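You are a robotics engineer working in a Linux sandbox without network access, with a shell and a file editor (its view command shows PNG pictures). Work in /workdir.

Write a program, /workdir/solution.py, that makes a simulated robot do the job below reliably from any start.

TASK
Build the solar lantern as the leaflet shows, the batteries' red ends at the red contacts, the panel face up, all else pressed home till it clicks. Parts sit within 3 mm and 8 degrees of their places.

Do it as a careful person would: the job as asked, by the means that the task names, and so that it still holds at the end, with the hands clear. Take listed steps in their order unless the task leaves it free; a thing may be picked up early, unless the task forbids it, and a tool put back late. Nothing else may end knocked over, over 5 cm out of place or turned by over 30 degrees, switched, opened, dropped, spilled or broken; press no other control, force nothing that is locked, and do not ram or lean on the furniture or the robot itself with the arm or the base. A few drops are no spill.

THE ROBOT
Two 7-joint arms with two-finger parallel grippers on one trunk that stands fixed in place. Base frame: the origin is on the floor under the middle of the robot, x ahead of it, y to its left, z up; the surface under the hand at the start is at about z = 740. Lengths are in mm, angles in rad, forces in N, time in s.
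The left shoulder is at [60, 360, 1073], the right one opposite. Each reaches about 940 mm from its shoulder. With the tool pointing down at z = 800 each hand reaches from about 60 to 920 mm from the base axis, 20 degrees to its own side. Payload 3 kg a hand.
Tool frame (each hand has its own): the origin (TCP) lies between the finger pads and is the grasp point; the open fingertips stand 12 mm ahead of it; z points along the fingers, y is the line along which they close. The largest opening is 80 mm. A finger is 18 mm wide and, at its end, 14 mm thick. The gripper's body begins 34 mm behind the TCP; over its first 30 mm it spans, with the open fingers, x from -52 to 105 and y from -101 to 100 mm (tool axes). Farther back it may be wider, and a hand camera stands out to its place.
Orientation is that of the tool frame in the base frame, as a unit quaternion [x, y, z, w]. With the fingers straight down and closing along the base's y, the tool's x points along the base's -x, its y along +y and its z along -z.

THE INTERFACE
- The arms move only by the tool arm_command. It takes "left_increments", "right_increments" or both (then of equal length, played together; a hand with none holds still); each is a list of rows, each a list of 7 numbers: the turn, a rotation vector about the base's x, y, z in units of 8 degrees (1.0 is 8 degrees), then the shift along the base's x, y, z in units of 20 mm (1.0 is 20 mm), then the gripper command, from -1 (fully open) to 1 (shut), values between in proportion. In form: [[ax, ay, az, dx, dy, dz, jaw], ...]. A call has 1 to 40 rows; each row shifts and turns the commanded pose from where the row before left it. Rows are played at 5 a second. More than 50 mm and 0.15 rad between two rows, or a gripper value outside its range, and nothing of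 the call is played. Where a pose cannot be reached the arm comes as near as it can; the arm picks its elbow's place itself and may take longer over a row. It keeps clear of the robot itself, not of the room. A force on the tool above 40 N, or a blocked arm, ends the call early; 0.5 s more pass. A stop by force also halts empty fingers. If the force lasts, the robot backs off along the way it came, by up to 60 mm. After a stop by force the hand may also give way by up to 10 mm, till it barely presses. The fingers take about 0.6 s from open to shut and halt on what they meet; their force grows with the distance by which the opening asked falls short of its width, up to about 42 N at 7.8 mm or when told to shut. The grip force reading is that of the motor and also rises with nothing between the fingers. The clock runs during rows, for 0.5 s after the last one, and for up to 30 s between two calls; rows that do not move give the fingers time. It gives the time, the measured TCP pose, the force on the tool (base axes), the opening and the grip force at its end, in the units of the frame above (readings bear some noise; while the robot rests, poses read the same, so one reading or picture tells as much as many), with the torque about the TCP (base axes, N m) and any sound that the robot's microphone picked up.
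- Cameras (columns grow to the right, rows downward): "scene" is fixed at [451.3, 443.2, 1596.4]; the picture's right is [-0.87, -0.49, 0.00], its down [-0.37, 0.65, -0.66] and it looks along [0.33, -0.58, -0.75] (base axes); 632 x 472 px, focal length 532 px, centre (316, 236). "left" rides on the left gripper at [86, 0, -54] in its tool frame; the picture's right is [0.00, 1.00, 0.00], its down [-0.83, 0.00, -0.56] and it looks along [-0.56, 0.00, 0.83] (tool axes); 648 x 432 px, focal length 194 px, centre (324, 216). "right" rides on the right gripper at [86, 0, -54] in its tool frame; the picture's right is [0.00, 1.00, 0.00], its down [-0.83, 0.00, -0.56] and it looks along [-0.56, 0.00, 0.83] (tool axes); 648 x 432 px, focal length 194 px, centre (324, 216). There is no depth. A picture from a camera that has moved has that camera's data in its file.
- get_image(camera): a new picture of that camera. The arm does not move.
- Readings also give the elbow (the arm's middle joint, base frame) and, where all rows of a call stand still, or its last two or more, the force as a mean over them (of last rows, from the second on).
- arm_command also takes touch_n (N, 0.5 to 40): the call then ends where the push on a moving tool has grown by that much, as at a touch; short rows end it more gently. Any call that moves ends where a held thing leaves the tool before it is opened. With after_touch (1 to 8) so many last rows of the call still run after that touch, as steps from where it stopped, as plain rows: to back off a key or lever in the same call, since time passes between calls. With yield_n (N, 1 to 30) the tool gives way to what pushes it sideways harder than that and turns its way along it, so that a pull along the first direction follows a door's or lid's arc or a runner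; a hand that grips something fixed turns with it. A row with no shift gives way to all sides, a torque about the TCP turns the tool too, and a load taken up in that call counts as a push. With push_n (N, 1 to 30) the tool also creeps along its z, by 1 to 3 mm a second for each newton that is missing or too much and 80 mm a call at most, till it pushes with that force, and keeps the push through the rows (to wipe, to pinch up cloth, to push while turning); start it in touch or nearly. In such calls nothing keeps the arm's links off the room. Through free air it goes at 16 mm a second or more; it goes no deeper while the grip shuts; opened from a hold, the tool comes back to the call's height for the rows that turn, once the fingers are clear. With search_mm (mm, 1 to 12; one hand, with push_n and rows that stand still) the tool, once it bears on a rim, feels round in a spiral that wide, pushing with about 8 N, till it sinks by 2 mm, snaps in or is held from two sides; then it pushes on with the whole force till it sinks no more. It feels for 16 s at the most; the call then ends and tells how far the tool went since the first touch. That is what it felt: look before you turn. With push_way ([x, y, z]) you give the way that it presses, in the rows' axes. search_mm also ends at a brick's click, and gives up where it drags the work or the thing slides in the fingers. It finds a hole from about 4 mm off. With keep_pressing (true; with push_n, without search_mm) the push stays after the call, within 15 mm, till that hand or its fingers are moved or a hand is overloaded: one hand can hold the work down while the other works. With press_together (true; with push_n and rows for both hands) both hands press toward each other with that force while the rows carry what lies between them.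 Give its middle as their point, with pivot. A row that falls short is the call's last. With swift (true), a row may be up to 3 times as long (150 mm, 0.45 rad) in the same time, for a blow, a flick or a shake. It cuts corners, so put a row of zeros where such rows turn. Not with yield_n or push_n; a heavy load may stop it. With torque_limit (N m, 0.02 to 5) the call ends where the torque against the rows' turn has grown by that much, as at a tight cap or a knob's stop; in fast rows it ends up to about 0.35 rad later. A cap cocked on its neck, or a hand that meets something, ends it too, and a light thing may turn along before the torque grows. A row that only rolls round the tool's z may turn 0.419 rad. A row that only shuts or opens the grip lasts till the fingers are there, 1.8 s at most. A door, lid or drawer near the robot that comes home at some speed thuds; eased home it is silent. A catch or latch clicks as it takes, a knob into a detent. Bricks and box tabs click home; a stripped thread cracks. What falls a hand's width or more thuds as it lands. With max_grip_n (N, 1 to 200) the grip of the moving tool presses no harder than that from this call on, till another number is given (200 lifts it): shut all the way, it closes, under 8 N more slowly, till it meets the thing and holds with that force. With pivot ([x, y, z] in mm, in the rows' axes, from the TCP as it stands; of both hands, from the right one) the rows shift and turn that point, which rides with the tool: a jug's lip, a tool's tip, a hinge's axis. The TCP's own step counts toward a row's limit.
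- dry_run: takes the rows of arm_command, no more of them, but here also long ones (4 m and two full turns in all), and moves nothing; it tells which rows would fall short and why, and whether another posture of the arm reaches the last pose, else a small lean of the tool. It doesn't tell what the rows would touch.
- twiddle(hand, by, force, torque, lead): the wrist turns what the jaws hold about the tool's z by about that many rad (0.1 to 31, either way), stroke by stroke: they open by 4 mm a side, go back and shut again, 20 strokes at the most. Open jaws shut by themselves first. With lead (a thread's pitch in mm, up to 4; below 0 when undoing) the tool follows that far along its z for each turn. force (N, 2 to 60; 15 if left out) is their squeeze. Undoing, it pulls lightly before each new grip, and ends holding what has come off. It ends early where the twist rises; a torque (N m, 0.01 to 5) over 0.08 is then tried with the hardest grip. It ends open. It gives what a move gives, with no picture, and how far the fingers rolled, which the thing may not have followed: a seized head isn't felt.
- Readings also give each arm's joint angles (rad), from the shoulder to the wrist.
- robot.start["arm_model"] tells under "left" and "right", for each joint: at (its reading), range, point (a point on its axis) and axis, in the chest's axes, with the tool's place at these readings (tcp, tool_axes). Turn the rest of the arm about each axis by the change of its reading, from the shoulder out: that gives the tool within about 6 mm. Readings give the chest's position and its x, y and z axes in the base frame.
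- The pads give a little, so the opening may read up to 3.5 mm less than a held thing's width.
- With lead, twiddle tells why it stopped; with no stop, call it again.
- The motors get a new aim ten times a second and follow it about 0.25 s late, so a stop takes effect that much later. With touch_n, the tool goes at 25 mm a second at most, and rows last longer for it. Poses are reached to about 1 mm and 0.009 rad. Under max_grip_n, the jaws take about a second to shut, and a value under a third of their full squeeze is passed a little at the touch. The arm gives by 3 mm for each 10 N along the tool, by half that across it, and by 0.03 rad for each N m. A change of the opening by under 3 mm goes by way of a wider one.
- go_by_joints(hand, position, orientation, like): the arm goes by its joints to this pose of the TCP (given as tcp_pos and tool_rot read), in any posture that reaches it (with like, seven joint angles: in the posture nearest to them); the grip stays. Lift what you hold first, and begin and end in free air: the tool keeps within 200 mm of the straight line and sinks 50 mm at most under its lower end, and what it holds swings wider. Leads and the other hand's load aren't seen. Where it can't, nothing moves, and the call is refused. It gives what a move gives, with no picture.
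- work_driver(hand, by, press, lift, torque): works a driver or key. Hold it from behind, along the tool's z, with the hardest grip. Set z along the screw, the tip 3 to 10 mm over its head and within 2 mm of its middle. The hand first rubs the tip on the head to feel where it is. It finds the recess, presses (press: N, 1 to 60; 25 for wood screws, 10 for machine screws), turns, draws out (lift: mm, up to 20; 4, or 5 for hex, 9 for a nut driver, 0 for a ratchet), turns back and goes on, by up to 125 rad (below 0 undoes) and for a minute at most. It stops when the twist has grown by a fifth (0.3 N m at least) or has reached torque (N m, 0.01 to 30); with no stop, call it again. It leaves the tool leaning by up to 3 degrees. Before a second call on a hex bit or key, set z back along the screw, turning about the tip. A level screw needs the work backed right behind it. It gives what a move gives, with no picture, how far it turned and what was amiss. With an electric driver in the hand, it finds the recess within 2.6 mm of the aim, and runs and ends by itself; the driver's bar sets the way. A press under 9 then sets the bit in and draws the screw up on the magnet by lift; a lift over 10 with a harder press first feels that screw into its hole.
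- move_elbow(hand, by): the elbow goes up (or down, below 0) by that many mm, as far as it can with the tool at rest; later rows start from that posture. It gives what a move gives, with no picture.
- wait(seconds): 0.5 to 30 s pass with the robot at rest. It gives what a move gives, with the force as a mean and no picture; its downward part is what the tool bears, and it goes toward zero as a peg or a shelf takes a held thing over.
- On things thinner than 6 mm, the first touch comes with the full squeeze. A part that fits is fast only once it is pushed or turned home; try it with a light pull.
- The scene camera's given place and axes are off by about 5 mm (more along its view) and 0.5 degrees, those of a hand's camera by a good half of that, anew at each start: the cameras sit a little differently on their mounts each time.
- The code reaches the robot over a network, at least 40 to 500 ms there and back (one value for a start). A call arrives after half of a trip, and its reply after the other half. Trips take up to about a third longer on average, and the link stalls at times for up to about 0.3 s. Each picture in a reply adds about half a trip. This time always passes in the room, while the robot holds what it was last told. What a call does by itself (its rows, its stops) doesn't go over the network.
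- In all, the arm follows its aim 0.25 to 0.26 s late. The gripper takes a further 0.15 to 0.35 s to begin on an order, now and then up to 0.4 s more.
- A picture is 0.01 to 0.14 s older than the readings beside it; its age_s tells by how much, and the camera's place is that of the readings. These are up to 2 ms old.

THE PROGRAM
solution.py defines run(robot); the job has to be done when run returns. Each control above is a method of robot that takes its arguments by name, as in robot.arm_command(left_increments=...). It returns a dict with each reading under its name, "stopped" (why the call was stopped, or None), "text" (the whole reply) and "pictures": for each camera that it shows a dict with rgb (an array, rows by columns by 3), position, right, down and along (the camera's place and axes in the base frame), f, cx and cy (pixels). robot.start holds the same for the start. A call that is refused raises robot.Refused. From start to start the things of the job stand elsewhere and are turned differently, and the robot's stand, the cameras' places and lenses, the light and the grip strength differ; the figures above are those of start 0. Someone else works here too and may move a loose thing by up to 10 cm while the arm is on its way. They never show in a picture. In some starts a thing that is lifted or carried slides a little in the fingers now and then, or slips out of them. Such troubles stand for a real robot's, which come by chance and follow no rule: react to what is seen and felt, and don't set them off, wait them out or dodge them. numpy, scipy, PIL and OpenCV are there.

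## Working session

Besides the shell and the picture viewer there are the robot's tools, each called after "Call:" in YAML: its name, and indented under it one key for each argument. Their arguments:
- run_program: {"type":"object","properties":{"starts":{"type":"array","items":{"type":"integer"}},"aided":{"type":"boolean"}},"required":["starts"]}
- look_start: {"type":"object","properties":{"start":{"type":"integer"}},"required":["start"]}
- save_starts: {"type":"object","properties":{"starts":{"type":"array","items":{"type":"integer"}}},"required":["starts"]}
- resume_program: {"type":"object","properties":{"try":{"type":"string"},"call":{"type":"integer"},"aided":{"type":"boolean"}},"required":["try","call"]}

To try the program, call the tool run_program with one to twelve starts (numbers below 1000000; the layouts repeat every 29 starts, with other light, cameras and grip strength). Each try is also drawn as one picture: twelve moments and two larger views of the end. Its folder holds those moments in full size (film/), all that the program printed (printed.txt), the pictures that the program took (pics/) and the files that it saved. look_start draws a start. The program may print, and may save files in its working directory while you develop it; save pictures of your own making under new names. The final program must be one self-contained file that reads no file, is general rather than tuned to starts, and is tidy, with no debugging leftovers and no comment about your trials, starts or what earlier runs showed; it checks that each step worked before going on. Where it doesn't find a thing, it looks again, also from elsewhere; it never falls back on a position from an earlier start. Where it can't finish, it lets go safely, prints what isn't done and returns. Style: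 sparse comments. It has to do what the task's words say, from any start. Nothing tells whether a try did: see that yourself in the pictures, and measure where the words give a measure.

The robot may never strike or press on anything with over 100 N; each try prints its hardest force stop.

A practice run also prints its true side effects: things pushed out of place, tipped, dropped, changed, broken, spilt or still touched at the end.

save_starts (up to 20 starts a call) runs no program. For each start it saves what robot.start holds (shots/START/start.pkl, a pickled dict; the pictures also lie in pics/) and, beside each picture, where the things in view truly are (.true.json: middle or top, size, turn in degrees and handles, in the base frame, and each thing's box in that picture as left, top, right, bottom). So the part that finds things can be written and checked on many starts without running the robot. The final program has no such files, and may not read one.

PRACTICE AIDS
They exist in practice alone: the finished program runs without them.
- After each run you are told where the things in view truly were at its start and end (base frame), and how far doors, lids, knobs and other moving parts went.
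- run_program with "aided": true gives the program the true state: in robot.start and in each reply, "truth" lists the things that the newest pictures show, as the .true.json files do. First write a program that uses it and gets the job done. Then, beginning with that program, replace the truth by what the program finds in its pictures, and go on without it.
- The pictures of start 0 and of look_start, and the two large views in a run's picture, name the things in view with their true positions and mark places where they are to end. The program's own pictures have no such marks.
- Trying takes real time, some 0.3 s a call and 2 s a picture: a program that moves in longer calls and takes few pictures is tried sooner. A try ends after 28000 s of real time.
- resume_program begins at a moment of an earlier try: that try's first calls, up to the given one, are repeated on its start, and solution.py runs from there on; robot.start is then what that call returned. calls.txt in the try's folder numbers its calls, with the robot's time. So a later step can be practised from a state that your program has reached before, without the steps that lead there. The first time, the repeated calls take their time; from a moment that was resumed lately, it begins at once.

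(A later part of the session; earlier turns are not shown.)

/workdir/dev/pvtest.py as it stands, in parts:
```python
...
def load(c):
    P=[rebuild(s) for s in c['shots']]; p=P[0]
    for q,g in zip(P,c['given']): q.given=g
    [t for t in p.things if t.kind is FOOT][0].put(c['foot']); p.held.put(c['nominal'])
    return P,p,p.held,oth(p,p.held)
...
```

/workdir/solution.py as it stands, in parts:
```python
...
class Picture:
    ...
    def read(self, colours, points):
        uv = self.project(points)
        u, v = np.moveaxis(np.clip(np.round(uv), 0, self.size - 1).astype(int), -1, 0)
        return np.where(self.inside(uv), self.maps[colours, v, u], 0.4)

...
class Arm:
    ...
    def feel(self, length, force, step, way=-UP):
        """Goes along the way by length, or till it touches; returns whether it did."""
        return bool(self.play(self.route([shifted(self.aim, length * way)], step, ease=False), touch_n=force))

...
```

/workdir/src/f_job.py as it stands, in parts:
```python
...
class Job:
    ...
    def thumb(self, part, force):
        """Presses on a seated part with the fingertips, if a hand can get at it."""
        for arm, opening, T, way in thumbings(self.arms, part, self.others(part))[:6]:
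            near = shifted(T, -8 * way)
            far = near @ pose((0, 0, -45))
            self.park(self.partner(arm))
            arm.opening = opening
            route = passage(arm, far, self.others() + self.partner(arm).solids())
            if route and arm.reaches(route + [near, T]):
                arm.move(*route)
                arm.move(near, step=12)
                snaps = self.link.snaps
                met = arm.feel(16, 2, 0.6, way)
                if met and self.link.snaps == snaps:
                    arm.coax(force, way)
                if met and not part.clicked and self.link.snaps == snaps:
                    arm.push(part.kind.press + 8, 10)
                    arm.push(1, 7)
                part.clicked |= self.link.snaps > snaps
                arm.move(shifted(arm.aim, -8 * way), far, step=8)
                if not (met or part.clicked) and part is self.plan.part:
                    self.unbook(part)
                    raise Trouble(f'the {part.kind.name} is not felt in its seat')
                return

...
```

```bash
cd /workdir; sed -n 440,646p src/f_job.py; grep -n "def feel" -A28 src/d_arm.py
```

```text
            self.travel(arm, raised(goal, hover(goal, self.others(part))) @ arm.grasp)
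            pic = self.look(arm)
            in_view = likeness(self.foot.solids(), GREEN, [pic], self.others(self.foot))[1] > 0.3
            if self.review(pic, self.foot if in_view and plan.seat is not None else None) < 8:
                return
        raise Trouble('things do not stay put')

    def watch(self, plan):
        """Brings the other hand to where its camera sees the held part from the side; returns the arms that see it."""
        arm, part, helper = plan.arm, plan.part, self.partner(plan.arm)
        drop = part.T[2, 3] - self.target(plan)[2, 3] - part.kind.entry
        hands = join(arm.solids().moved(pose(-dz * UP)).grown(15) for dz in (0, drop / 2, drop + 15))
        others = self.others() + hands + forearm(arm.T, np.array(arm.state[arm.hand + '_elbow']))
        helper.opening = 80
        for T in lookouts(helper.hand, part, arm.T, arm.width, drop, self.others(part), others)[:12]:
            way = passage(helper, T, others)
            if way and helper.reaches(way):
                helper.move(*way)
                if arm.reaches([raised(self.target(plan), -20) @ arm.grasp], 'other arm'):
                    return [arm, helper]
        self.park(helper)
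        return [arm]

    def view_lantern(self, arms):
        """Pictures of the lantern, each camera tied to it so that its errors drop out."""
        foot, before = self.foot, self.foot.T
        pictures = [self.look(arm) for arm in arms]
        if settle(foot, pictures, self.others(foot)) < SURE:
            foot.put(before)
            self.follow(foot, pictures[-1], SURE)
            raise Trouble('the lantern is not where it was')
        for pic in pictures:
            T = foot.T
            fit([foot], [pic], self.others(foot), (1, 1, 0.5, 0.01, 0.01, 0.3), radii=(2, 1.5))
            pic.given = T @ inv(foot.T) @ pic.given
            foot.put(T)
        return pictures

    def measure(self, plan, arms, least=0):
        """Sees how the part sits in the fingers; a slide under least is not heeded."""
        arm, part, before = plan.arm, plan.part, plan.part.T
        pictures = [self.look(a) for a in arms] if plan.seat is None else self.view_lantern(arms)
        arm.check_grip()
        if in_fingers(part, arm.T, plan.width, pictures, self.others(part)) > SURE and part.misfit(before) > least:
            arm.grasp = inv(part.T) @ arm.T
        part.put(arm.T @ inv(arm.grasp))

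    def lower(self, arm, seat):
        """Lowers the held part till it can drop into its seat; returns whether it got there.

        Pressed in while gripped, it would wrench the joints below it.
        """
        part, kind = arm.held, arm.held.kind
        for force in (2, 2, 2.5, 2.5):
            left = part.T[2, 3] - seat[2, 3] - (6 if kind is ROOF else 2.6)
            if left < 0.8 or not arm.feel(left, force, 0.7) or part.T[2, 3] - seat[2, 3] < kind.entry - 2.5:
                return True
        return False

    def nest(self, arm, seat):
        """Lowers the held panel; returns whether the fingertips got lower than they can with it on the nest's rim."""
        for _ in range(3):
            arm.feel(arm.solids().lowest() - seat[2, 3] - 0.3, 2, 0.7)
            if arm.solids().lowest() - seat[2, 3] < 1.8:
                return True
        return False

    def press(self, arm, seat):
        """Presses the held part home; returns whether it went in."""
        part, kind, snaps = arm.held, arm.held.kind, self.link.snaps
        arm.feel(kind.entry + 10, 3, 1.4)
        arm.push(kind.press, 8)
        if self.link.snaps == snaps and part.T[2, 3] - seat[2, 3] < kind.entry - 3:
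            arm.push(kind.press + 8, 10)
        arm.push(1, 7)
        return self.link.snaps > snaps or part.T[2, 3] - seat[2, 3] < kind.entry / 2

    def insert(self, plan, arms):
        """Brings the held part into its seat."""
        arm, part, kind, silent = plan.arm, plan.part, plan.part.kind, 0
        enter = self.nest if kind is PANEL else self.lower if kind.gentle else self.press
        for nudge in PANEL_NUDGES if kind is PANEL else NUDGES:
            arm.move(raised(self.target(plan), kind.entry + 9) @ arm.grasp, step=18)
            self.measure(plan, arms, least=3.5 if kind is PANEL else 0)
            seat, snaps = self.target(plan), self.link.snaps
            arm.move(shifted(seat, apply(spin(heading(arm.aim)), (*nudge, kind.entry + 4))) @ arm.grasp, step=3)
            entered = enter(arm, seat)
            part.clicked = kind.press > 0 and self.link.snaps > snaps
            if part.clicked:
                return
            arm.check_grip()
            silent += entered
            if entered and (kind is not POST or plan.origin[2, 2] > 0.9):
                return
            arm.move(raised(arm.aim, 10 + 10 * entered), step=5)
            if silent == 2:
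                plan.origin, arm.grasp = plan.origin @ OTHER_END, OTHER_END @ arm.grasp
                self.put_back(plan)
                raise Trouble('the post is upside down')
        raise Trouble(f'the {kind.name} does not go in')

    def let_go(self, arm):
        part, arm.held = arm.held, None
        arm.jaws(min(80, arm.bite + part.kind.narrow))
        arm.move(raised(arm.aim, HOVER), step=16)

    def confirm(self, plan, arms):
        """Whether the part that was let go is seen in its seat."""
        part = plan.part
        pictures = self.view_lantern(arms)
        part.put(self.target(plan))
        fit([part], pictures, self.others(part), (2, 2, 2, 3, 3, 3), radii=(5, 3, 2, 1.5), leeway=1)
        sure = max(sureness(part, [pic], self.others(part)) for pic in pictures)
        return sure > SURE and part.misfit(self.target(plan)) < 5

    def book(self, part, step, T):
        """Counts a part as in its seat."""
        self.steps, self.astray = [other for other in self.steps if other is not step], None
        part.put(T)
        part.ride(self.foot)

    def unbook(self, part):
        self.steps, self.astray = [(part.kind, inv(self.foot.T) @ part.T)] + self.steps, part
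        part.ride(None)

    def deliver(self, plan):
        """Takes the held part to its goal."""
        arm, part = plan.arm, plan.part
        self.carry(plan)
        arms = self.watch(plan)
        self.measure(plan, arms, least=7 if part.kind is PANEL else 0)  # up here the panel is seen edge on
        if plan.seat is None:
            arm.move(raised(plan.goal, 12) @ arm.grasp, step=12)
            arm.feel(18, 2.5, 1.2)
            part.put(plan.goal)
            self.let_go(arm)
            tipped = part.kind is not POST and tilt(plan.goal @ DOWN) > 5
            if tipped or part.kind is PANEL or part.solids().lowest() > TABLE + 1:
                self.retrieve(part, [plan.goal] if part.kind is POST else [])
            return
        self.insert(plan, arms)
        self.astray, tips = part, arm.solids().lowest() - self.target(plan)[2, 3]
        self.let_go(arm)
        if not part.clicked and not self.confirm(plan, arms):
            raise Trouble(f'the {part.kind.name} is not seen in its seat')
        seat = self.target(plan)
        if part.kind is PANEL and (tips > 0.7 or part.misfit(seat) > 3) and not self.square_up(seat):
            raise Trouble('the panel lies askew')
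        self.book(part, self.steps[0], seat)
        self.park(self.partner(arm))

    def put_back(self, plan):
        """Returns the held part to where it was taken from."""
        arm, part = plan.arm, plan.part
        self.travel(arm, raised(plan.origin, hover(plan.origin, self.others(part))) @ arm.grasp)
        arm.move(raised(plan.origin, 30) @ arm.grasp, step=12)
        arm.feel(36, 2.5, 1.4)
        self.astray = part
        self.let_go(arm)

    def square_up(self, seat):
        """Shuts the jaws lightly round the nest both ways, so that a panel on its rim drops in; returns if it has."""
        widths = []
        for yaws in ((0, 180), (90, 270)):
            poses = [seat @ tool((0, 0, 9.5), yaw, lean) for yaw in yaws for lean in (0, 15, -15)]
            arm, T = min(itertools.product(self.arms, poses), key=lambda pair: strain(pair[0].hand, pair[1]))
            self.park(self.partner(arm))
            arm.opening = 80
            self.travel(arm, raised(T, 40))
            arm.feel(40, 4, 3)
            widths.append(arm.gauge(60))
            arm.move(raised(arm.aim, HOVER), step=16)
        return max(widths) < PANEL.width + 2

    def recover(self, plan):
        """Gets the hands clear after a mishap, and finds a part that has gone astray."""
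        arm, part = plan.arm, plan.part
        if arm.held and arm.lost():
            arm.held, self.astray = None, part
        if not arm.held:
            arm.jaws(min(80, max(arm.width, plan.width + part.kind.narrow)))
        arm.move(raised(arm.aim, max(20, CRUISE - arm.aim[2, 3])), step=16)
        self.park(self.partner(arm))
        if not arm.held:
            self.park(arm)
        if not self.astray:
            return
        steps = list(itertools.takewhile(lambda step: step[0] is part.kind, self.steps))
        seats = [self.foot.T @ seat for _, seat in steps]
        self.retrieve(part, [plan.origin] + seats)
        play = 3.5
        if part.kind is PANEL and part.T[2, 2] > 0.9 and any(distance(part.T, seat) < 18 for seat in seats):
            play = 6 if self.square_up(seats[0]) else 0
            self.retrieve(part, seats)
        self.astray = None
        for step, yaw in itertools.product(steps, (0, 90) if part.kind is PANEL else (0,)):
            for T in alike(part.kind, self.foot.T @ step[1] @ spin(yaw)):
                if part.misfit(raised(T, np.clip(part.T[2, 3] - T[2, 3], 0, part.kind.entry - 4))) < play:
                    return self.book(part, step, T)

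    # ---- pressing home

    def unlatched(self):
        """How many of the seated parts have not clicked, or have popped loose again."""
        return sum(t.kind.press > 0 for t in self.foot.load) - self.link.snaps + self.link.pops

    def thumb(self, part, force):
161:    def feel(self, length, force, step, way=-UP):
162-        """Goes along the way by length, or till it touches; returns whether it did."""
163-        return bool(self.play(self.route([shifted(self.aim, length * way)], step, ease=False), touch_n=force))
164-
165-    def coax(self, most, way=-UP):
166-        """Touches ever harder till a joint snaps: a steady push would pop the joints below it."""
167-        snaps = self.link.snaps
168-        for force in (2, 2, 2.5, 2.5, 3, 3, 3, 3.5, 3.5, 4, 4, 4.5, 5, 6, 7, 8):
169-            if force > most or self.link.snaps > snaps or not self.feel(8, force, 0.5, way):
170-                break
171-
172-    def push(self, force, rows):
173-        self.play([self.aim] * rows, push_n=force, yield_n=2, push_way=[0, 0, -1])
174-
175-    def jaws(self, opening):
176-        self.opening = opening
177-        self.play([self.aim])
178-
179-    def gauge(self, opening):
180-        """Shuts the jaws lightly, giving way to what they meet, and opens them again; returns the width met."""
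181-        self.opening = 0
182-        self.play([self.aim] * 12, max_grip_n=3, yield_n=1)
183-        width = self.width
184-        self.jaws(opening)
185-        self.play([self.aim], max_grip_n=200)
186-        return width
187-
188-    def lost(self):
189-        return self.width < max(2, self.bite - 5)
```

```bash
cd /workdir; python3 - <<'E'
p='src/f_job.py'
s=open(p).read()
a="met = arm.feel(16, 2, 0.6, way)\n"
b="met = arm.feel(16, 2, 0.6, way) and (arm.T - T)[:3, 3] @ way < 4\n"
assert s.count(a)==1
open(p,'w').write(s.replace(a,b))
E
./build.sh final; diff solution.py /tmp/solution_060.py; python3 -c "import ast;ast.parse(open('solution.py').read())"; awk 'length>120' solution.py | wc -l; tail -45 solution.py
```

```text
1947 solution.py
1766,1769d1765
<     def unbook(self, part):
<         self.steps, self.astray = [(part.kind, inv(self.foot.T) @ part.T)] + self.steps, part
<         part.ride(None)
< 
1863,1864c1859
<                 met = arm.feel(16, 2, 0.6, way) and (arm.T - T)[:3, 3] @ way < 4
<                 if met and self.link.snaps == snaps:
---
>                 if arm.feel(16, 2, 0.6, way) and self.link.snaps == snaps:
1866c1861
<                 if met and not part.clicked and self.link.snaps == snaps:
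---
>                 if not part.clicked and self.link.snaps == snaps:
1871,1873d1865
<                 if not (met or part.clicked) and part is self.plan.part:
<                     self.unbook(part)
<                     raise Trouble(f'the {part.kind.name} is not felt in its seat')
0
                    self.plan, failures = self.approach(*self.steps[0]), 0
                    self.take(self.plan)
                if self.plan.passed:
                    self.hand_over(self.plan)
                self.deliver(self.plan)
            except (Trouble, ValueError) as mishap:
                print(f'{mishap}; trying again')
                trouble, failures = mishap, failures + 1
                if failures > 4:
                    break
        raise Trouble(trouble or 'too many tries')

    def set_down(self, arm):
        """Puts the held part back, or else straight down."""
        try:
            self.put_back(self.plan)
        except Trouble:
            if arm.held:
                x, y, z = arm.aim[:3, 3]
                arm.move(tool((max(x, 610), y, max(z, 1000)), heading(arm.aim)))
                arm.feel(arm.aim[2, 3] - TABLE, 2.5, 4)
                self.let_go(arm)

    def withdraw(self):
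        """Lets go of what is still held and takes the hands clear."""
        for arm in sorted(self.arms, key=lambda arm: arm.held is not None):
            try:
                if arm.held:
                    self.set_down(arm)
                self.park(arm)
            except Trouble as trouble:
                print(f'Not done: clearing the {arm.hand} hand ({trouble})')


def run(robot):
    job = Job(robot)
    try:
        job.survey()
        while job.steps:
            job.fill()
            if job.unlatched():
                raise Trouble('a joint does not click shut')
    except (Trouble, ValueError) as trouble:
        print(f'Not done: {", ".join(kind.name for kind, _ in job.steps) or "pressing home"} ({trouble})')
    job.withdraw()
```

Call:
run_program:
  starts: [96,108,109,110,111,112,113,114,115,116,117,118]
  aided: false

```text
start 96: the program ran to its end; ended at 800 s after 471 calls; force stops 0; side effects: none; picture: runs/061_start96/film.png
truly, at the start (base frame, mm): lantern foot middle [705.0, -74.0, 756.0], turned -106.0 degrees; lantern solar panel middle [647.0, 105.0, 756.0], turned -76.0 degrees; red-ended battery middle [621.0, 206.0, 753.0], turned 14.0 degrees; red-ended battery middle [633.0, 162.0, 753.0], turned 14.0 degrees; lamp unit middle [844.0, -30.0, 774.0], turned -109.0 degrees; opal shade middle [754.0, 193.0, 776.0], turned -105.0 degrees; corner post middle [803.0, -299.0, 804.0], turned -71.0 degrees; corner post middle [816.0, -337.0, 804.0], turned -71.0 degrees; corner post middle [829.0, -375.0, 804.0], turned -71.0 degrees; corner post middle [842.0, -413.0, 804.0], turned -71.0 degrees; lantern roof middle [673.0, -259.0, 754.0], turned -98.0 degrees; panel frame middle [715.0,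 -397.0, 748.0], turned -89.0 degrees; parts rest middle [636.0, 148.0, 747.0], turned -76.0 degrees; post holder middle [822.0, -356.0, 752.0], turned -71.0 degrees
truly, at the end (base frame, mm): lantern foot middle [705.0, -76.0, 756.0], turned -106.0 degrees; lantern solar panel middle [706.0, -75.0, 872.0], turned -106.0 degrees; lamp unit middle [705.0, -76.0, 790.0], turned -106.0 degrees; opal shade middle [705.0, -76.0, 818.0], turned -106.0 degrees; corner post middle [757.0, -47.0, 803.0], turned -46.0 degrees; corner post middle [734.0, -127.0, 803.0], turned -61.0 degrees; corner post middle [676.0, -24.0, 803.0], turned -46.0 degrees; corner post middle [653.0, -105.0, 803.0], turned -46.0 degrees; lantern roof middle [705.0, -76.0, 861.0], turned -106.0 degrees; panel frame middle [705.0, -76.0, 869.0], turned -106.0 degrees; parts rest middle [636.0, 147.0, 747.0], turned -76.0 degrees
a joint popped open; it will be pressed home again
a joint popped open; it will be pressed home again
a joint popped open; it will be pressed home again

start 108: the program ran to its end; ended at 791 s after 423 calls; force stops 0; side effects: none; picture: runs/061_start108/film.png
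truly, at the start (base frame, mm): lantern foot middle [715.0, -88.0, 756.0], turned -84.0 degrees; lantern solar panel middle [691.0, 46.0, 756.0], turned -66.0 degrees; red-ended battery middle [648.0, 141.0, 753.0], turned 24.0 degrees; red-ended battery middle [667.0, 99.0, 753.0], turned 24.0 degrees; lamp unit middle [852.0, -25.0, 774.0], turned -77.0 degrees; opal shade middle [895.0, 87.0, 776.0], turned -67.0 degrees; corner post middle [824.0, -258.0, 804.0], turned -95.0 degrees; corner post middle [820.0, -298.0, 804.0], turned -95.0 degrees; corner post middle [817.0, -338.0, 804.0], turned -95.0 degrees; corner post middle [814.0, -378.0, 804.0], turned -95.0 degrees; lantern roof middle [672.0, -223.0, 754.0], turned -82.0 degrees; panel frame middle [632.0, -366.0, 748.0], turned -89.0 degrees; parts rest middle [673.0, 86.0, 747.0], turned -66.0 degrees; post holder middle [819.0, -318.0, 752.0], turned -95.0 degrees
truly, at the end (base frame, mm): lantern foot middle [717.0, -87.0, 756.0], turned -84.0 degrees; lantern solar panel middle [717.0, -87.0, 872.0], turned -85.0 degrees; lamp unit middle [717.0, -87.0, 790.0], turned -85.0 degrees; opal shade middle [717.0, -87.0, 818.0], turned -85.0 degrees; corner post middle [671.0, -50.0, 803.0], turned -70.0 degrees; corner post middle [679.0, -133.0, 803.0], turned -85.0 degrees; corner post middle [754.0, -42.0, 803.0], turned -100.0 degrees; corner post middle [763.0, -125.0, 803.0], turned -84.0 degrees; lantern roof middle [717.0, -87.0, 861.0], turned -85.0 degrees; panel frame middle [717.0, -87.0, 869.0], turned -85.0 degrees
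a joint popped open; it will be pressed home again

start 109: the program ran to its end; ended at 767 s after 443 calls; force stops 0; side effects: none; picture: runs/061_start109/film.png
truly, at the start (base frame, mm): lantern foot middle [744.0, -78.0, 756.0], turned -110.0 degrees; lantern solar panel middle [649.0, 105.0, 756.0], turned -92.0 degrees; red-ended battery middle [652.0, 209.0, 753.0], turned -2.0 degrees; red-ended battery middle [651.0, 164.0, 753.0], turned -2.0 degrees; lamp unit middle [757.0, 94.0, 774.0], turned -118.0 degrees; opal shade middle [787.0, 189.0, 776.0], turned -98.0 degrees; corner post middle [840.0, -289.0, 804.0], turned -104.0 degrees; corner post middle [830.0, -328.0, 804.0], turned -104.0 degrees; corner post middle [821.0, -367.0, 804.0], turned -104.0 degrees; corner post middle [811.0, -406.0, 804.0], turned -104.0 degrees; lantern roof middle [650.0, -281.0, 754.0], turned -96.0 degrees; panel frame middle [730.0, -396.0, 748.0], turned -87.0 degrees; parts rest middle [651.0, 149.0, 747.0], turned -92.0 degrees; post holder middle [826.0, -348.0, 752.0], turned -104.0 degrees
truly, at the end (base frame, mm): lantern foot middle [744.0, -77.0, 756.0], turned -109.0 degrees; lantern solar panel middle [744.0, -77.0, 872.0], turned -109.0 degrees; lamp unit middle [744.0, -77.0, 790.0], turned 161.0 degrees; opal shade middle [744.0, -77.0, 818.0], turned -109.0 degrees; corner post middle [691.0, -103.0, 803.0], turned -79.0 degrees; corner post middle [719.0, -24.0, 803.0], turned -95.0 degrees; corner post middle [770.0, -131.0, 803.0], turned -94.0 degrees; corner post middle [798.0, -52.0, 803.0], turned -94.0 degrees; lantern roof middle [744.0, -77.0, 861.0], turned -109.0 degrees; panel frame middle [744.0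, -77.0, 869.0], turned -19.0 degrees; parts rest middle [651.0, 147.0, 747.0], turned -92.0 degrees
a joint popped open; it will be pressed home again

start 110: the program ran to its end; ended at 607 s after 380 calls; force stops 0; side effects: none; picture: runs/061_start110/film.png
truly, at the start (base frame, mm): lantern foot middle [752.0, -66.0, 756.0], turned -107.0 degrees; lantern solar panel middle [694.0, 115.0, 756.0], turned -67.0 degrees; red-ended battery middle [654.0, 211.0, 753.0], turned 23.0 degrees; red-ended battery middle [671.0, 169.0, 753.0], turned 23.0 degrees; lamp unit middle [820.0, 59.0, 774.0], turned -93.0 degrees; opal shade middle [827.0, 173.0, 776.0], turned -113.0 degrees; corner post middle [826.0, -292.0, 804.0], turned -98.0 degrees; corner post middle [820.0, -332.0, 804.0], turned -98.0 degrees; corner post middle [814.0, -371.0, 804.0], turned -98.0 degrees; corner post middle [809.0, -411.0, 804.0], turned -98.0 degrees; lantern roof middle [612.0, -231.0, 754.0], turned -83.0 degrees; panel frame middle [698.0, -389.0, 748.0], turned -86.0 degrees; parts rest middle [677.0, 155.0, 747.0], turned -67.0 degrees; brake disc middle [230.0, -930.0, 748.0], turned 180.0 degrees; blue parts tray middle [225.0, -985.0, 745.0], turned 180.0 degrees; small solder spool middle [298.0, -1030.0, 760.0], turned 180.0 degrees
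truly, at the end (base frame, mm): lantern foot middle [753.0, -67.0, 756.0], turned -107.0 degrees; lantern solar panel middle [754.0, -67.0, 872.0], turned -106.0 degrees; lamp unit middle [753.0, -67.0, 790.0], turned -106.0 degrees; opal shade middle [753.0, -67.0, 818.0], turned -107.0 degrees; corner post middle [701.0, -95.0, 803.0], turned -77.0 degrees; corner post middle [725.0, -15.0, 803.0], turned -77.0 degrees; corner post middle [782.0, -119.0, 803.0], turned -92.0 degrees; corner post middle [805.0, -39.0, 803.0], turned -92.0 degrees; lantern roof middle [753.0, -67.0, 861.0], turned -106.0 degrees; panel frame middle [753.0, -67.0, 869.0], turned -16.0 degrees

start 111: the program ran to its end; ended at 659 s after 381 calls; force stops 0; side effects: none; picture: runs/061_start111/film.png
truly, at the start (base frame, mm): lantern foot middle [736.0, -105.0, 756.0], turned -73.0 degrees; lantern solar panel middle [621.0, 34.0, 756.0], turned -76.0 degrees; red-ended battery middle [596.0, 135.0, 753.0], turned 14.0 degrees; red-ended battery middle [607.0, 91.0, 753.0], turned 14.0 degrees; lamp unit middle [823.0, 39.0, 774.0], turned -108.0 degrees; opal shade middle [800.0, 151.0, 776.0], turned -86.0 degrees; corner post middle [811.0, -256.0, 804.0], turned -96.0 degrees; corner post middle [808.0, -295.0, 804.0], turned -96.0 degrees; corner post middle [804.0, -335.0, 804.0], turned -96.0 degrees; corner post middle [800.0, -375.0, 804.0], turned -96.0 degrees; lantern roof middle [630.0, -273.0, 754.0], turned -55.0 degrees; panel frame middle [699.0, -429.0, 748.0], turned -61.0 degrees; parts rest middle [611.0, 77.0, 747.0], turned -76.0 degrees; post holder middle [806.0, -315.0, 752.0], turned -96.0 degrees
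truly, at the end (base frame, mm): lantern foot middle [736.0, -104.0, 756.0], turned -74.0 degrees; lantern solar panel middle [736.0, -104.0, 872.0], turned -74.0 degrees; lamp unit middle [736.0, -104.0, 790.0], turned -164.0 degrees; opal shade middle [736.0, -104.0, 818.0], turned -74.0 degrees; corner post middle [684.0, -75.0, 803.0], turned -74.0 degrees; corner post middle [765.0, -52.0, 803.0], turned -89.0 degrees; corner post middle [707.0, -156.0, 803.0], turned -74.0 degrees; corner post middle [788.0, -133.0, 803.0], turned -73.0 degrees; lantern roof middle [736.0, -104.0, 861.0], turned -74.0 degrees; panel frame middle [736.0, -104.0, 869.0], turned -74.0 degrees
a joint popped open; it will be pressed home again

start 112: the program ran to its end; ended at 588 s after 363 calls; force stops 0; side effects: none; picture: runs/061_start112/film.png
truly, at the start (base frame, mm): lantern foot middle [725.0, -82.0, 756.0], turned -92.0 degrees; lantern solar panel middle [660.0, 60.0, 756.0], turned -57.0 degrees; red-ended battery middle [604.0, 148.0, 753.0], turned 33.0 degrees; red-ended battery middle [628.0, 110.0, 753.0], turned 33.0 degrees; lamp unit middle [799.0, 73.0, 774.0], turned -83.0 degrees; opal shade middle [836.0, 218.0, 776.0], turned -63.0 degrees; corner post middle [789.0, -240.0, 804.0], turned -85.0 degrees; corner post middle [793.0, -280.0, 804.0], turned -85.0 degrees; corner post middle [797.0, -320.0, 804.0], turned -85.0 degrees; corner post middle [800.0, -360.0, 804.0], turned -85.0 degrees; lantern roof middle [660.0, -273.0, 754.0], turned -90.0 degrees; panel frame middle [685.0, -380.0, 748.0], turned -102.0 degrees; parts rest middle [636.0, 97.0, 747.0], turned -57.0 degrees; post holder middle [795.0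, -300.0, 752.0], turned -85.0 degrees
truly, at the end (base frame, mm): lantern foot middle [722.0, -81.0, 756.0], turned -92.0 degrees; lantern solar panel middle [723.0, -81.0, 872.0], turned 87.0 degrees; lamp unit middle [722.0, -81.0, 790.0], turned -92.0 degrees; opal shade middle [722.0, -81.0, 818.0], turned -92.0 degrees; corner post middle [763.0, -125.0, 803.0], turned -78.0 degrees; corner post middle [682.0, -37.0, 803.0], turned -62.0 degrees; corner post middle [679.0, -121.0, 803.0], turned -63.0 degrees; corner post middle [766.0, -41.0, 803.0], turned -62.0 degrees; lantern roof middle [722.0, -81.0, 861.0], turned -93.0 degrees; panel frame middle [722.0, -81.0, 869.0], turned -93.0 degrees

start 113: the program ran to its end; ended at 610 s after 377 calls; force stops 0; side effects: none; picture: runs/061_start113/film.png
truly, at the start (base frame, mm): lantern foot middle [742.0, -57.0, 756.0], turned -101.0 degrees; lantern solar panel middle [648.0, 101.0, 756.0], turned -91.0 degrees; red-ended battery middle [649.0, 205.0, 753.0], turned -1.0 degrees; red-ended battery middle [648.0, 160.0, 753.0], turned -1.0 degrees; lamp unit middle [782.0, 70.0, 774.0], turned -71.0 degrees; opal shade middle [845.0, 193.0, 776.0], turned -90.0 degrees; corner post middle [786.0, -245.0, 804.0], turned -77.0 degrees; corner post middle [795.0, -284.0, 804.0], turned -77.0 degrees; corner post middle [804.0, -323.0, 804.0], turned -77.0 degrees; corner post middle [814.0, -362.0, 804.0], turned -77.0 degrees; lantern roof middle [646.0, -256.0, 754.0], turned -93.0 degrees; panel frame middle [668.0, -381.0, 748.0], turned -63.0 degrees; parts rest middle [648.0, 145.0, 747.0], turned -91.0 degrees; post holder middle [800.0, -304.0, 752.0], turned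 -77.0 degrees
truly, at the end (base frame, mm): lantern foot middle [744.0, -57.0, 756.0], turned -101.0 degrees; lantern solar panel middle [744.0, -57.0, 872.0], turned -101.0 degrees; lamp unit middle [744.0, -57.0, 790.0], turned -101.0 degrees; opal shade middle [744.0, -57.0, 818.0], turned -101.0 degrees; corner post middle [793.0, -24.0, 803.0], turned -41.0 degrees; corner post middle [711.0, -7.0, 803.0], turned -56.0 degrees; corner post middle [694.0, -90.0, 803.0], turned -56.0 degrees; corner post middle [777.0, -106.0, 803.0], turned -56.0 degrees; lantern roof middle [744.0, -57.0, 861.0], turned -101.0 degrees; panel frame middle [744.0, -57.0, 869.0], turned -11.0 degrees; parts rest middle [648.0, 146.0, 747.0], turned -91.0 degrees

start 114: the program ran to its end; ended at 775 s after 464 calls; force stops 0; side effects: none; picture: runs/061_start114/film.png
truly, at the start (base frame, mm): lantern foot middle [762.0, -124.0, 756.0], turned -84.0 degrees; lantern solar panel middle [686.0, 106.0, 756.0], turned -91.0 degrees; red-ended battery middle [688.0, 210.0, 753.0], turned -1.0 degrees; red-ended battery middle [687.0, 165.0, 753.0], turned -1.0 degrees; lamp unit middle [677.0, -4.0, 774.0], turned -88.0 degrees; opal shade middle [802.0, 181.0, 776.0], turned -109.0 degrees; corner post middle [799.0, -250.0, 804.0], turned -64.0 degrees; corner post middle [816.0, -285.0, 804.0], turned -64.0 degrees; corner post middle [834.0, -321.0, 804.0], turned -64.0 degrees; corner post middle [852.0, -357.0, 804.0], turned -64.0 degrees; lantern roof middle [663.0, -268.0, 754.0], turned -95.0 degrees; panel frame middle [678.0, -391.0, 748.0], turned -61.0 degrees; parts rest middle [687.0, 150.0, 747.0], turned -91.0 degrees;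 post holder middle [825.0, -303.0, 752.0], turned -64.0 degrees
truly, at the end (base frame, mm): lantern foot middle [762.0, -123.0, 756.0], turned -85.0 degrees; lantern solar panel middle [762.0, -123.0, 872.0], turned -85.0 degrees; lamp unit middle [762.0, -123.0, 790.0], turned -85.0 degrees; opal shade middle [762.0, -123.0, 818.0], turned -85.0 degrees; corner post middle [808.0, -161.0, 803.0], turned -54.0 degrees; corner post middle [800.0, -77.0, 803.0], turned -40.0 degrees; corner post middle [724.0, -169.0, 803.0], turned -54.0 degrees; corner post middle [716.0, -85.0, 803.0], turned -70.0 degrees; lantern roof middle [762.0, -123.0, 861.0], turned -85.0 degrees; panel frame middle [762.0, -123.0, 869.0], turned -85.0 degrees
a joint popped open; it will be pressed home again

start 115: the program ran to its end; ended at 814 s after 424 calls; force stops 0; side effects: none; picture: runs/061_start115/film.png
truly, at the start (base frame, mm): lantern foot middle [733.0, -93.0, 756.0], turned -102.0 degrees; lantern solar panel middle [648.0, 78.0, 756.0], turned -79.0 degrees; red-ended battery middle [628.0, 180.0, 753.0], turned 11.0 degrees; red-ended battery middle [636.0, 135.0, 753.0], turned 11.0 degrees; lamp unit middle [828.0, 36.0, 774.0], turned -80.0 degrees; opal shade middle [771.0, 152.0, 776.0], turned -73.0 degrees; corner post middle [813.0, -256.0, 804.0], turned -80.0 degrees; corner post middle [820.0, -295.0, 804.0], turned -80.0 degrees; corner post middle [828.0, -335.0, 804.0], turned -80.0 degrees; corner post middle [835.0, -374.0, 804.0], turned -80.0 degrees; lantern roof middle [627.0, -281.0, 754.0], turned -101.0 degrees; panel frame middle [720.0, -418.0, 748.0], turned -71.0 degrees; parts rest middle [639.0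, 121.0, 747.0], turned -79.0 degrees
truly, at the end (base frame, mm): lantern foot middle [735.0, -93.0, 756.0], turned -103.0 degrees; lantern solar panel middle [735.0, -93.0, 872.0], turned -103.0 degrees; lamp unit middle [735.0, -93.0, 790.0], turned -103.0 degrees; opal shade middle [735.0, -93.0, 818.0], turned -103.0 degrees; corner post middle [785.0, -61.0, 803.0], turned -58.0 degrees; corner post middle [767.0, -143.0, 803.0], turned -72.0 degrees; corner post middle [703.0, -43.0, 803.0], turned -57.0 degrees; corner post middle [685.0, -125.0, 803.0], turned -57.0 degrees; lantern roof middle [735.0, -93.0, 861.0], turned -103.0 degrees; panel frame middle [735.0, -93.0, 869.0], turned -13.0 degrees
a joint popped open; it will be pressed home again

start 116: the program ran to its end; ended at 797 s after 402 calls; force stops 0; side effects: none; picture: runs/061_start116/film.png
truly, at the start (base frame, mm): lantern foot middle [786.0, -81.0, 756.0], turned -69.0 degrees; lantern solar panel middle [599.0, 0.0, 756.0], turned -95.0 degrees; red-ended battery middle [609.0, 104.0, 753.0], turned -5.0 degrees; red-ended battery middle [605.0, 59.0, 753.0], turned -5.0 degrees; lamp unit middle [734.0, 83.0, 774.0], turned -82.0 degrees; opal shade middle [805.0, 220.0, 776.0], turned -104.0 degrees; corner post middle [824.0, -282.0, 804.0], turned -57.0 degrees; corner post middle [846.0, -315.0, 804.0], turned -57.0 degrees; corner post middle [867.0, -349.0, 804.0], turned -57.0 degrees; corner post middle [889.0, -383.0, 804.0], turned -57.0 degrees; lantern roof middle [646.0, -276.0, 754.0], turned -92.0 degrees; panel frame middle [607.0, -407.0, 748.0], turned -105.0 degrees; parts rest middle [603.0, 44.0, 747.0], turned -95.0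 degrees
truly, at the end (base frame, mm): lantern foot middle [787.0, -81.0, 756.0], turned -69.0 degrees; lantern solar panel middle [787.0, -81.0, 872.0], turned -70.0 degrees; lamp unit middle [787.0, -81.0, 790.0], turned -70.0 degrees; opal shade middle [787.0, -81.0, 818.0], turned -160.0 degrees; corner post middle [841.0, -106.0, 803.0], turned -39.0 degrees; corner post middle [811.0, -27.0, 803.0], turned -40.0 degrees; corner post middle [762.0, -135.0, 803.0], turned -24.0 degrees; corner post middle [733.0, -57.0, 803.0], turned -54.0 degrees; lantern roof middle [787.0, -81.0, 861.0], turned -70.0 degrees; panel frame middle [787.0, -81.0, 869.0], turned -70.0 degrees
a joint popped open; it will be pressed home again

start 117: the program ran to its end; ended at 748 s after 435 calls; force stops 0; side effects: none; picture: runs/061_start117/film.png
truly, at the start (base frame, mm): lantern foot middle [794.0, -117.0, 756.0], turned -101.0 degrees; lantern solar panel middle [688.0, 58.0, 756.0], turned -84.0 degrees; red-ended battery middle [677.0, 162.0, 753.0], turned 6.0 degrees; red-ended battery middle [682.0, 117.0, 753.0], turned 6.0 degrees; lamp unit middle [859.0, 42.0, 774.0], turned -83.0 degrees; opal shade middle [824.0, 155.0, 776.0], turned -124.0 degrees; corner post middle [815.0, -256.0, 804.0], turned -61.0 degrees; corner post middle [834.0, -291.0, 804.0], turned -61.0 degrees; corner post middle [853.0, -326.0, 804.0], turned -61.0 degrees; corner post middle [873.0, -362.0, 804.0], turned -61.0 degrees; lantern roof middle [609.0, -261.0, 754.0], turned -79.0 degrees; panel frame middle [702.0, -420.0, 748.0], turned -69.0 degrees; brake disc middle [230.0, -930.0, 748.0], turned 180.0 degrees; tab link middle [462.0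, 840.0, 755.0], turned 0.0 degrees; blue parts tray middle [225.0, -985.0, 745.0], turned 180.0 degrees; tab link middle [568.0, 840.0, 755.0], turned 0.0 degrees
truly, at the end (base frame, mm): lantern foot middle [793.0, -117.0, 756.0], turned -101.0 degrees; lantern solar panel middle [793.0, -117.0, 872.0], turned -101.0 degrees; lamp unit middle [793.0, -117.0, 790.0], turned -101.0 degrees; opal shade middle [793.0, -117.0, 818.0], turned 168.0 degrees; corner post middle [842.0, -84.0, 803.0], turned -41.0 degrees; corner post middle [826.0, -167.0, 803.0], turned -56.0 degrees; corner post middle [760.0, -68.0, 803.0], turned -56.0 degrees; corner post middle [743.0, -151.0, 803.0], turned -41.0 degrees; lantern roof middle [793.0, -117.0, 861.0], turned -102.0 degrees; panel frame middle [793.0, -117.0, 869.0], turned -11.0 degrees

start 118: the program ran to its end; ended at 701 s after 414 calls; force stops 0; side effects: none; picture: runs/061_start118/film.png
truly, at the start (base frame, mm): lantern foot middle [707.0, -108.0, 756.0], turned -88.0 degrees; lantern solar panel middle [680.0, 71.0, 756.0], turned -80.0 degrees; red-ended battery middle [662.0, 173.0, 753.0], turned 10.0 degrees; red-ended battery middle [670.0, 129.0, 753.0], turned 10.0 degrees; lamp unit middle [788.0, 29.0, 774.0], turned -92.0 degrees; opal shade middle [803.0, 216.0, 776.0], turned -101.0 degrees; corner post middle [801.0, -242.0, 804.0], turned -74.0 degrees; corner post middle [812.0, -280.0, 804.0], turned -74.0 degrees; corner post middle [823.0, -319.0, 804.0], turned -74.0 degrees; corner post middle [834.0, -357.0, 804.0], turned -74.0 degrees; lantern roof middle [630.0, -264.0, 754.0], turned -66.0 degrees; panel frame middle [683.0, -420.0, 748.0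], turned -80.0 degrees; parts rest middle [672.0, 114.0, 747.0], turned -80.0 degrees; post holder middle [818.0, -300.0, 752.0], turned -74.0 degrees
truly, at the end (base frame, mm): lantern foot middle [707.0, -108.0, 756.0], turned -87.0 degrees; lantern solar panel middle [707.0, -108.0, 872.0], turned -88.0 degrees; lamp unit middle [707.0, -108.0, 790.0], turned -88.0 degrees; opal shade middle [707.0, -108.0, 818.0], turned -88.0 degrees; corner post middle [751.0, -148.0, 803.0], turned -73.0 degrees; corner post middle [747.0, -64.0, 803.0], turned -58.0 degrees; corner post middle [667.0, -152.0, 803.0], turned -57.0 degrees; corner post middle [664.0, -68.0, 803.0], turned -58.0 degrees; lantern roof middle [707.0, -108.0, 861.0], turned -88.0 degrees; panel frame middle [707.0, -108.0, 869.0], turned -87.0 degrees
a joint popped open; it will be pressed home again
a joint popped open; it will be pressed home again
```

```bash
cd /workdir; for d in runs/061_start*; do echo "== $d"; cat $d/printed.txt | head -20; done; cp solution.py /tmp/solution_061.py; cp -r src /tmp/src_061; ls runs/061_start96 runs/061_start96/film; cat dev/sm.py | head -60
```

```text
== runs/061_start108
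a joint popped open; it will be pressed home again
== runs/061_start109
a joint popped open; it will be pressed home again
== runs/061_start110
== runs/061_start111
a joint popped open; it will be pressed home again
== runs/061_start112
== runs/061_start113
== runs/061_start114
a joint popped open; it will be pressed home again
== runs/061_start115
a joint popped open; it will be pressed home again
== runs/061_start116
a joint popped open; it will be pressed home again
== runs/061_start117
== runs/061_start118
a joint popped open; it will be pressed home again
a joint popped open; it will be pressed home again
== runs/061_start96
a joint popped open; it will be pressed home again
a joint popped open; it will be pressed home again
a joint popped open; it will be pressed home again
runs/061_start96:
calls.txt
film
film.png
pics
printed.txt
solution.py

runs/061_start96/film:
00_0s.png
01_46s.png
02_69s.png
03_103s.png
04_153s.png
05_194s.png
06_267s.png
07_331s.png
08_457s.png
09_631s.png
10_702s.png
11_800s.png
import sys,re,glob
import numpy as np
def nums(s): return [float(x) for x in re.findall(r'-?\d+\.?\d*',s)]
for d in sorted(glob.glob(f'/workdir/runs/{sys.argv[1]}*')):
    out=[]
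    for l in open(d+'/printed.txt'):
        l=re.sub(r' +',' ',l.rstrip()); snd=''.join({'snap':'*','pop':'p','thud':'T'}[w] for w in re.findall(r'\b(snap|pop|thud)\b',l))
        if 'NOPLAN' in l or 'RAKED' in l or 'DEVDROP' in l: out.append(' '+' '.join(l.split()[1:3]).replace('DEVDROP','DD'))
        elif 'PLAN' in l:
            m=re.search(r'\[(\d+)\|.*PLAN (\w+ ?\w*?) (left|right) last=(\w+) cost (\S+) lean (\d+ then \d+ tilted \d+).*call (\d+)',l)
            nm={'solar panel':'PV','panel frame':'FR'}.get(m[2],m[2][:2].upper())
            out.append(f"\n  #{m[7]} {nm} {m[3][0]}{'' if m[4]=='True' else ' RELAY'} {m[6].replace(' then ','>').replace(' tilted 0','').replace(' tilted ',' t')}°" if len(sys.argv)>2 else f" |{nm}{m[3][0]}{'' if m[4]=='True' else 'R'}")
        elif ' held ' in l and ' slid [' in l:
            sl=nums(re.search(r'slid (.*?)\] [a-z]',l)[1]); e=re.search(r'ERR \[(.*?)\]',l); su=float(re.search(r'held (\S+)',l)[1])
            if su<0.58: out.append(f' s{su}')
            if max(abs(sl[0]),abs(sl[2]))>3.5 or abs(sl[4])>4: 
                t=f" slid({sl[0]:.0f},{sl[2]:.0f},{sl[4]:.0f}°)"
                if t not in out[-2:]: out.append(t)
            if e and np.abs(nums(e[1])).max()>2.2: out.append(' E('+','.join(f'{x:.0f}' for x in nums(e[1]))+')')
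        elif 'watch []' in l: out.append(' NOWATCH')
        elif 'left the' in l or 'held thing' in l: out.append(' {DROP '+re.search(r'#\d+',l)[0]+snd+'}')
        elif "'touch_n': 4}" in l and 'touch;' not in l and not snd: pass
        elif 'touch_n' in l: out.append(('t' if out and out[-1][-1] in 't*pP' else ' t')+snd)
        elif 'push_n' in l:
            if "'push_n': 1," not in l or snd: out.append('P'+snd)
        elif re.search(r' #\d+ ',l) and (snd or 'stopped' in l): out.append(' {'+re.search(r'#\d+',l)[0]+snd+(' STOP' if 'stopped' in l else '')+'}')
        elif 'THUMB' in l: out.append(' ['+l.split('THUMB ')[1][:5]+']')
        elif 'CONFIRM' in l:
            m=re.search(r'CONFIRM (\w+) clicked (\w+) sure (\S+) misfit (\S+)',l); out.append(f" C({m[1][0]},{m[3]},{m[4]})")
        elif 'TROUBLE' in l: out.append(' !'+l[l.index('TROUBLE')+11:][:50]+'!')
        elif ' hunt ' in l:
            m=re.search(r'hunt (\S+) (\w+ ?\w?)',l); out.append(f' h({m[2]} {m[1]})')
        elif 'tumbled' in l: out.append(' tu'+re.search(r'tumbled (\S+)',l)[1])
        elif 'RETRIEVED' in l: out.append(' FOUND('+re.sub(r'.*? tilt (\S+)(?: ERR)?',r'\1',l)[:50]+')')
        elif 'NESTED' in l: out.append(' N('+l.split('NESTED ')[1].replace('rue tips','').replace('alse tips','')+')')
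        elif 'SQUARED' in l: out.append(' SQ'+l.split('SQUARED ')[1][0])
        elif 'UNFOLD' in l: out.append(' U')
        elif 'PULL ' in l: out.append(' PULL '+re.search(r'PULL (\[.*?\])',l)[1]+str(re.findall(r"foot', (\d+)",l)))
        elif 'Error' in l or l.startswith('Not done') or 'Refused' in l: out.append(' '+l[:150])
        elif 'END' in l: out.append(' END '+l.split(']')[0][1:])
    s=re.sub(r't{3,}',lambda m:f't{len(m[0])}',''.join(out))
    print(d.split('/')[-1],s[:int(__import__("os").environ.get("N",1500))])
```

View /workdir/runs/061_start118/film.png

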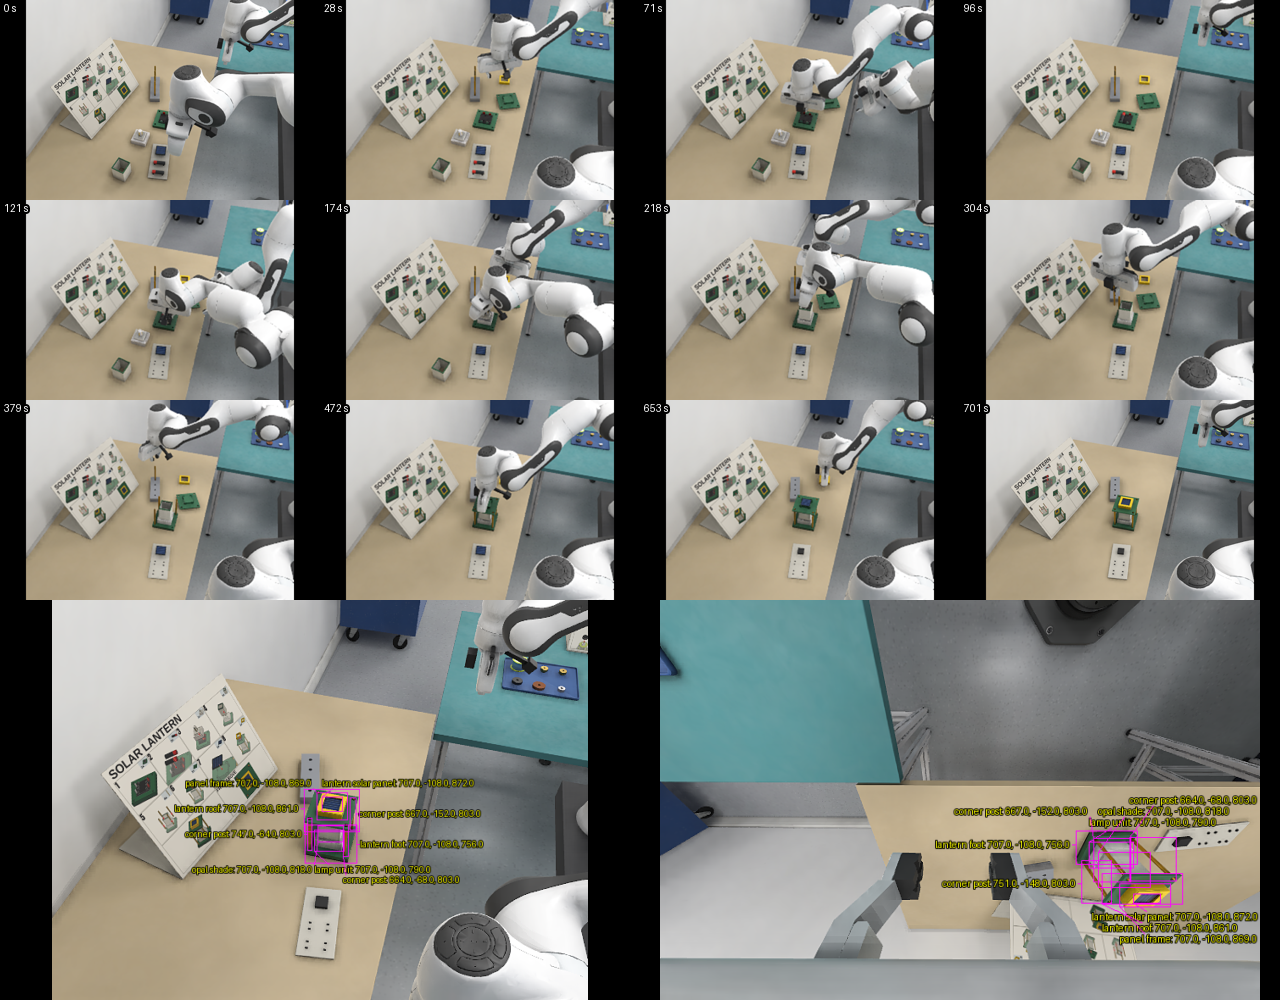

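```bash
cd /workdir; ls runs/061_start118/pics | head -80 | tr '\n' ' '; echo; cat runs/061_start118/pics/$(ls runs/061_start118/pics | grep json | sed -n 12p); echo; sed -n 1,12p runs/061_start118/calls.txt | cut -c1-200; grep -c . runs/061_start118/calls.txt; ls dev
```

```text
000_left.json 000_left.png 000_right.json 000_right.png 000_scene.json 000_scene.png 005_left.json 005_left.png 007_left.json 007_left.png 009_left.json 009_left.png 012_left.json 012_left.png 014_left.json 014_left.png 020_right.json 020_right.png 022_right.json 022_right.png 024_right.json 024_right.png 027_right.json 027_right.png 029_right.json 029_right.png 034_right.json 034_right.png 036_right.json 036_right.png 045_right.json 045_right.png 050_right.json 050_right.png 051_left.json 051_left.png 053_right.json 053_right.png 054_left.json 054_left.png 071_left.json 071_left.png 074_left.json 074_left.png 083_left.json 083_left.png 087_left.json 087_left.png 088_right.json 088_right.png 090_left.json 090_left.png 091_right.json 091_right.png 107_left.json 107_left.png 109_left.json 109_left.png 117_left.json 117_left.png 121_left.json 121_left.png 122_right.json 122_right.png 125_left.json 125_left.png 126_right.json 126_right.png 139_left.json 139_left.png 141_left.json 141_left.png 150_left.json 150_left.png 154_left.json 154_left.png 155_right.json 155_right.png 158_left.json 158_left.png 
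{"position": [621.9, -293.2, 1004.7], "right": [-0.7253, 0.6884, -0.001], "down": [0.5684, 0.5997, 0.5632], "along": [0.3883, 0.4078, -0.8264], "f": 194.1, "cx": 324.0, "cy": 216.0, "age_s": 0.108}
1 0.1 s dry_run
2 1.6 s arm_command
3 5.8 s arm_command
4 5.8 s get_image
5 8.0 s arm_command
6 8.1 s get_image
7 10.3 s arm_command
8 10.4 s get_image
9 12.6 s arm_command
10 12.6 s get_image
11 14.8 s arm_command
12 14.9 s get_image
414
base0.py
base1.py
debug.py
ed.py
ex1.py
ex2.py
ex3.py
ex4.py
leaf.pkl
leaf.py
lib.py
mc.py
meas.py
mkres.py
pl.sh
pvset.py
pvtest.py
sm.py
tr.py
view.py
x_a.py
x_align.py
x_base.py
x_drop.py
x_flip.py
x_pop.py
x_pull.py
x_sq.py
```

```bash
cd /workdir; cat > /tmp/bat.py <<'E'
import json,glob,numpy as np,cv2
feet={96:(705,-74,-106),108:(715,-88,-84),109:(744,-78,-110),110:(752,-66,-107),111:(736,-105,-73),112:(725,-82,-92),113:(742,-57,-101),114:(762,-124,-84),115:(733,-93,-102),116:(786,-81,-69),117:(794,-117,-101),118:(707,-108,-88)}
tiles=[]
for s,(x,y,a) in feet.items():
    a=np.radians(a); u,v=np.meshgrid(np.linspace(-50,50,200),np.linspace(50,-50,200))
    P=np.stack([x+u*np.cos(a)-v*np.sin(a),y+u*np.sin(a)+v*np.cos(a),0*u+770],-1)
    L=[]
    for j in sorted(glob.glob(f'runs/061_start{s}/pics/*.json')):
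        if 'scene' in j: continue
        c=json.load(open(j)); d=P-np.array(c['position']); z=d@np.array(c['along'])
        if z.min()<20: continue
        mx=(c['cx']+c['f']*(d@np.array(c['right']))/z).astype('f4'); my=(c['cy']+c['f']*(d@np.array(c['down']))/z).astype('f4')
        im=cv2.remap(cv2.imread(j[:-5]+'.png'),mx,my,cv2.INTER_CUBIC)
        b,g,r=im.astype(int).transpose(2,0,1); red=(r>1.9*g)&(r>1.9*b)&(r>60)
        h=[red[:100].sum(),red[100:].sum(),red[:,:100].sum(),red[:,100:].sum()]
        L.append((int(j.split('/')[-1][:3]),min(h),z.mean(),im))
    empty=min([l for l in L if l[0]<50 and l[1]>20] or L[:1],key=lambda l:l[2])
    full=max([l for l in L if 95<l[0]<175],key=lambda l:l[1])
    t=np.hstack([empty[3],full[3]]).copy(); cv2.putText(t,f'{s} #{empty[0]} #{full[0]}',(4,16),0,.55,(0,255,255),2); tiles.append(t)
cv2.imwrite('/tmp/bat061.png',np.vstack([np.hstack(tiles[i:i+3]) for i in range(0,12,3)]))
E
python3 /tmp/bat.py
```

```text
(no output)
```

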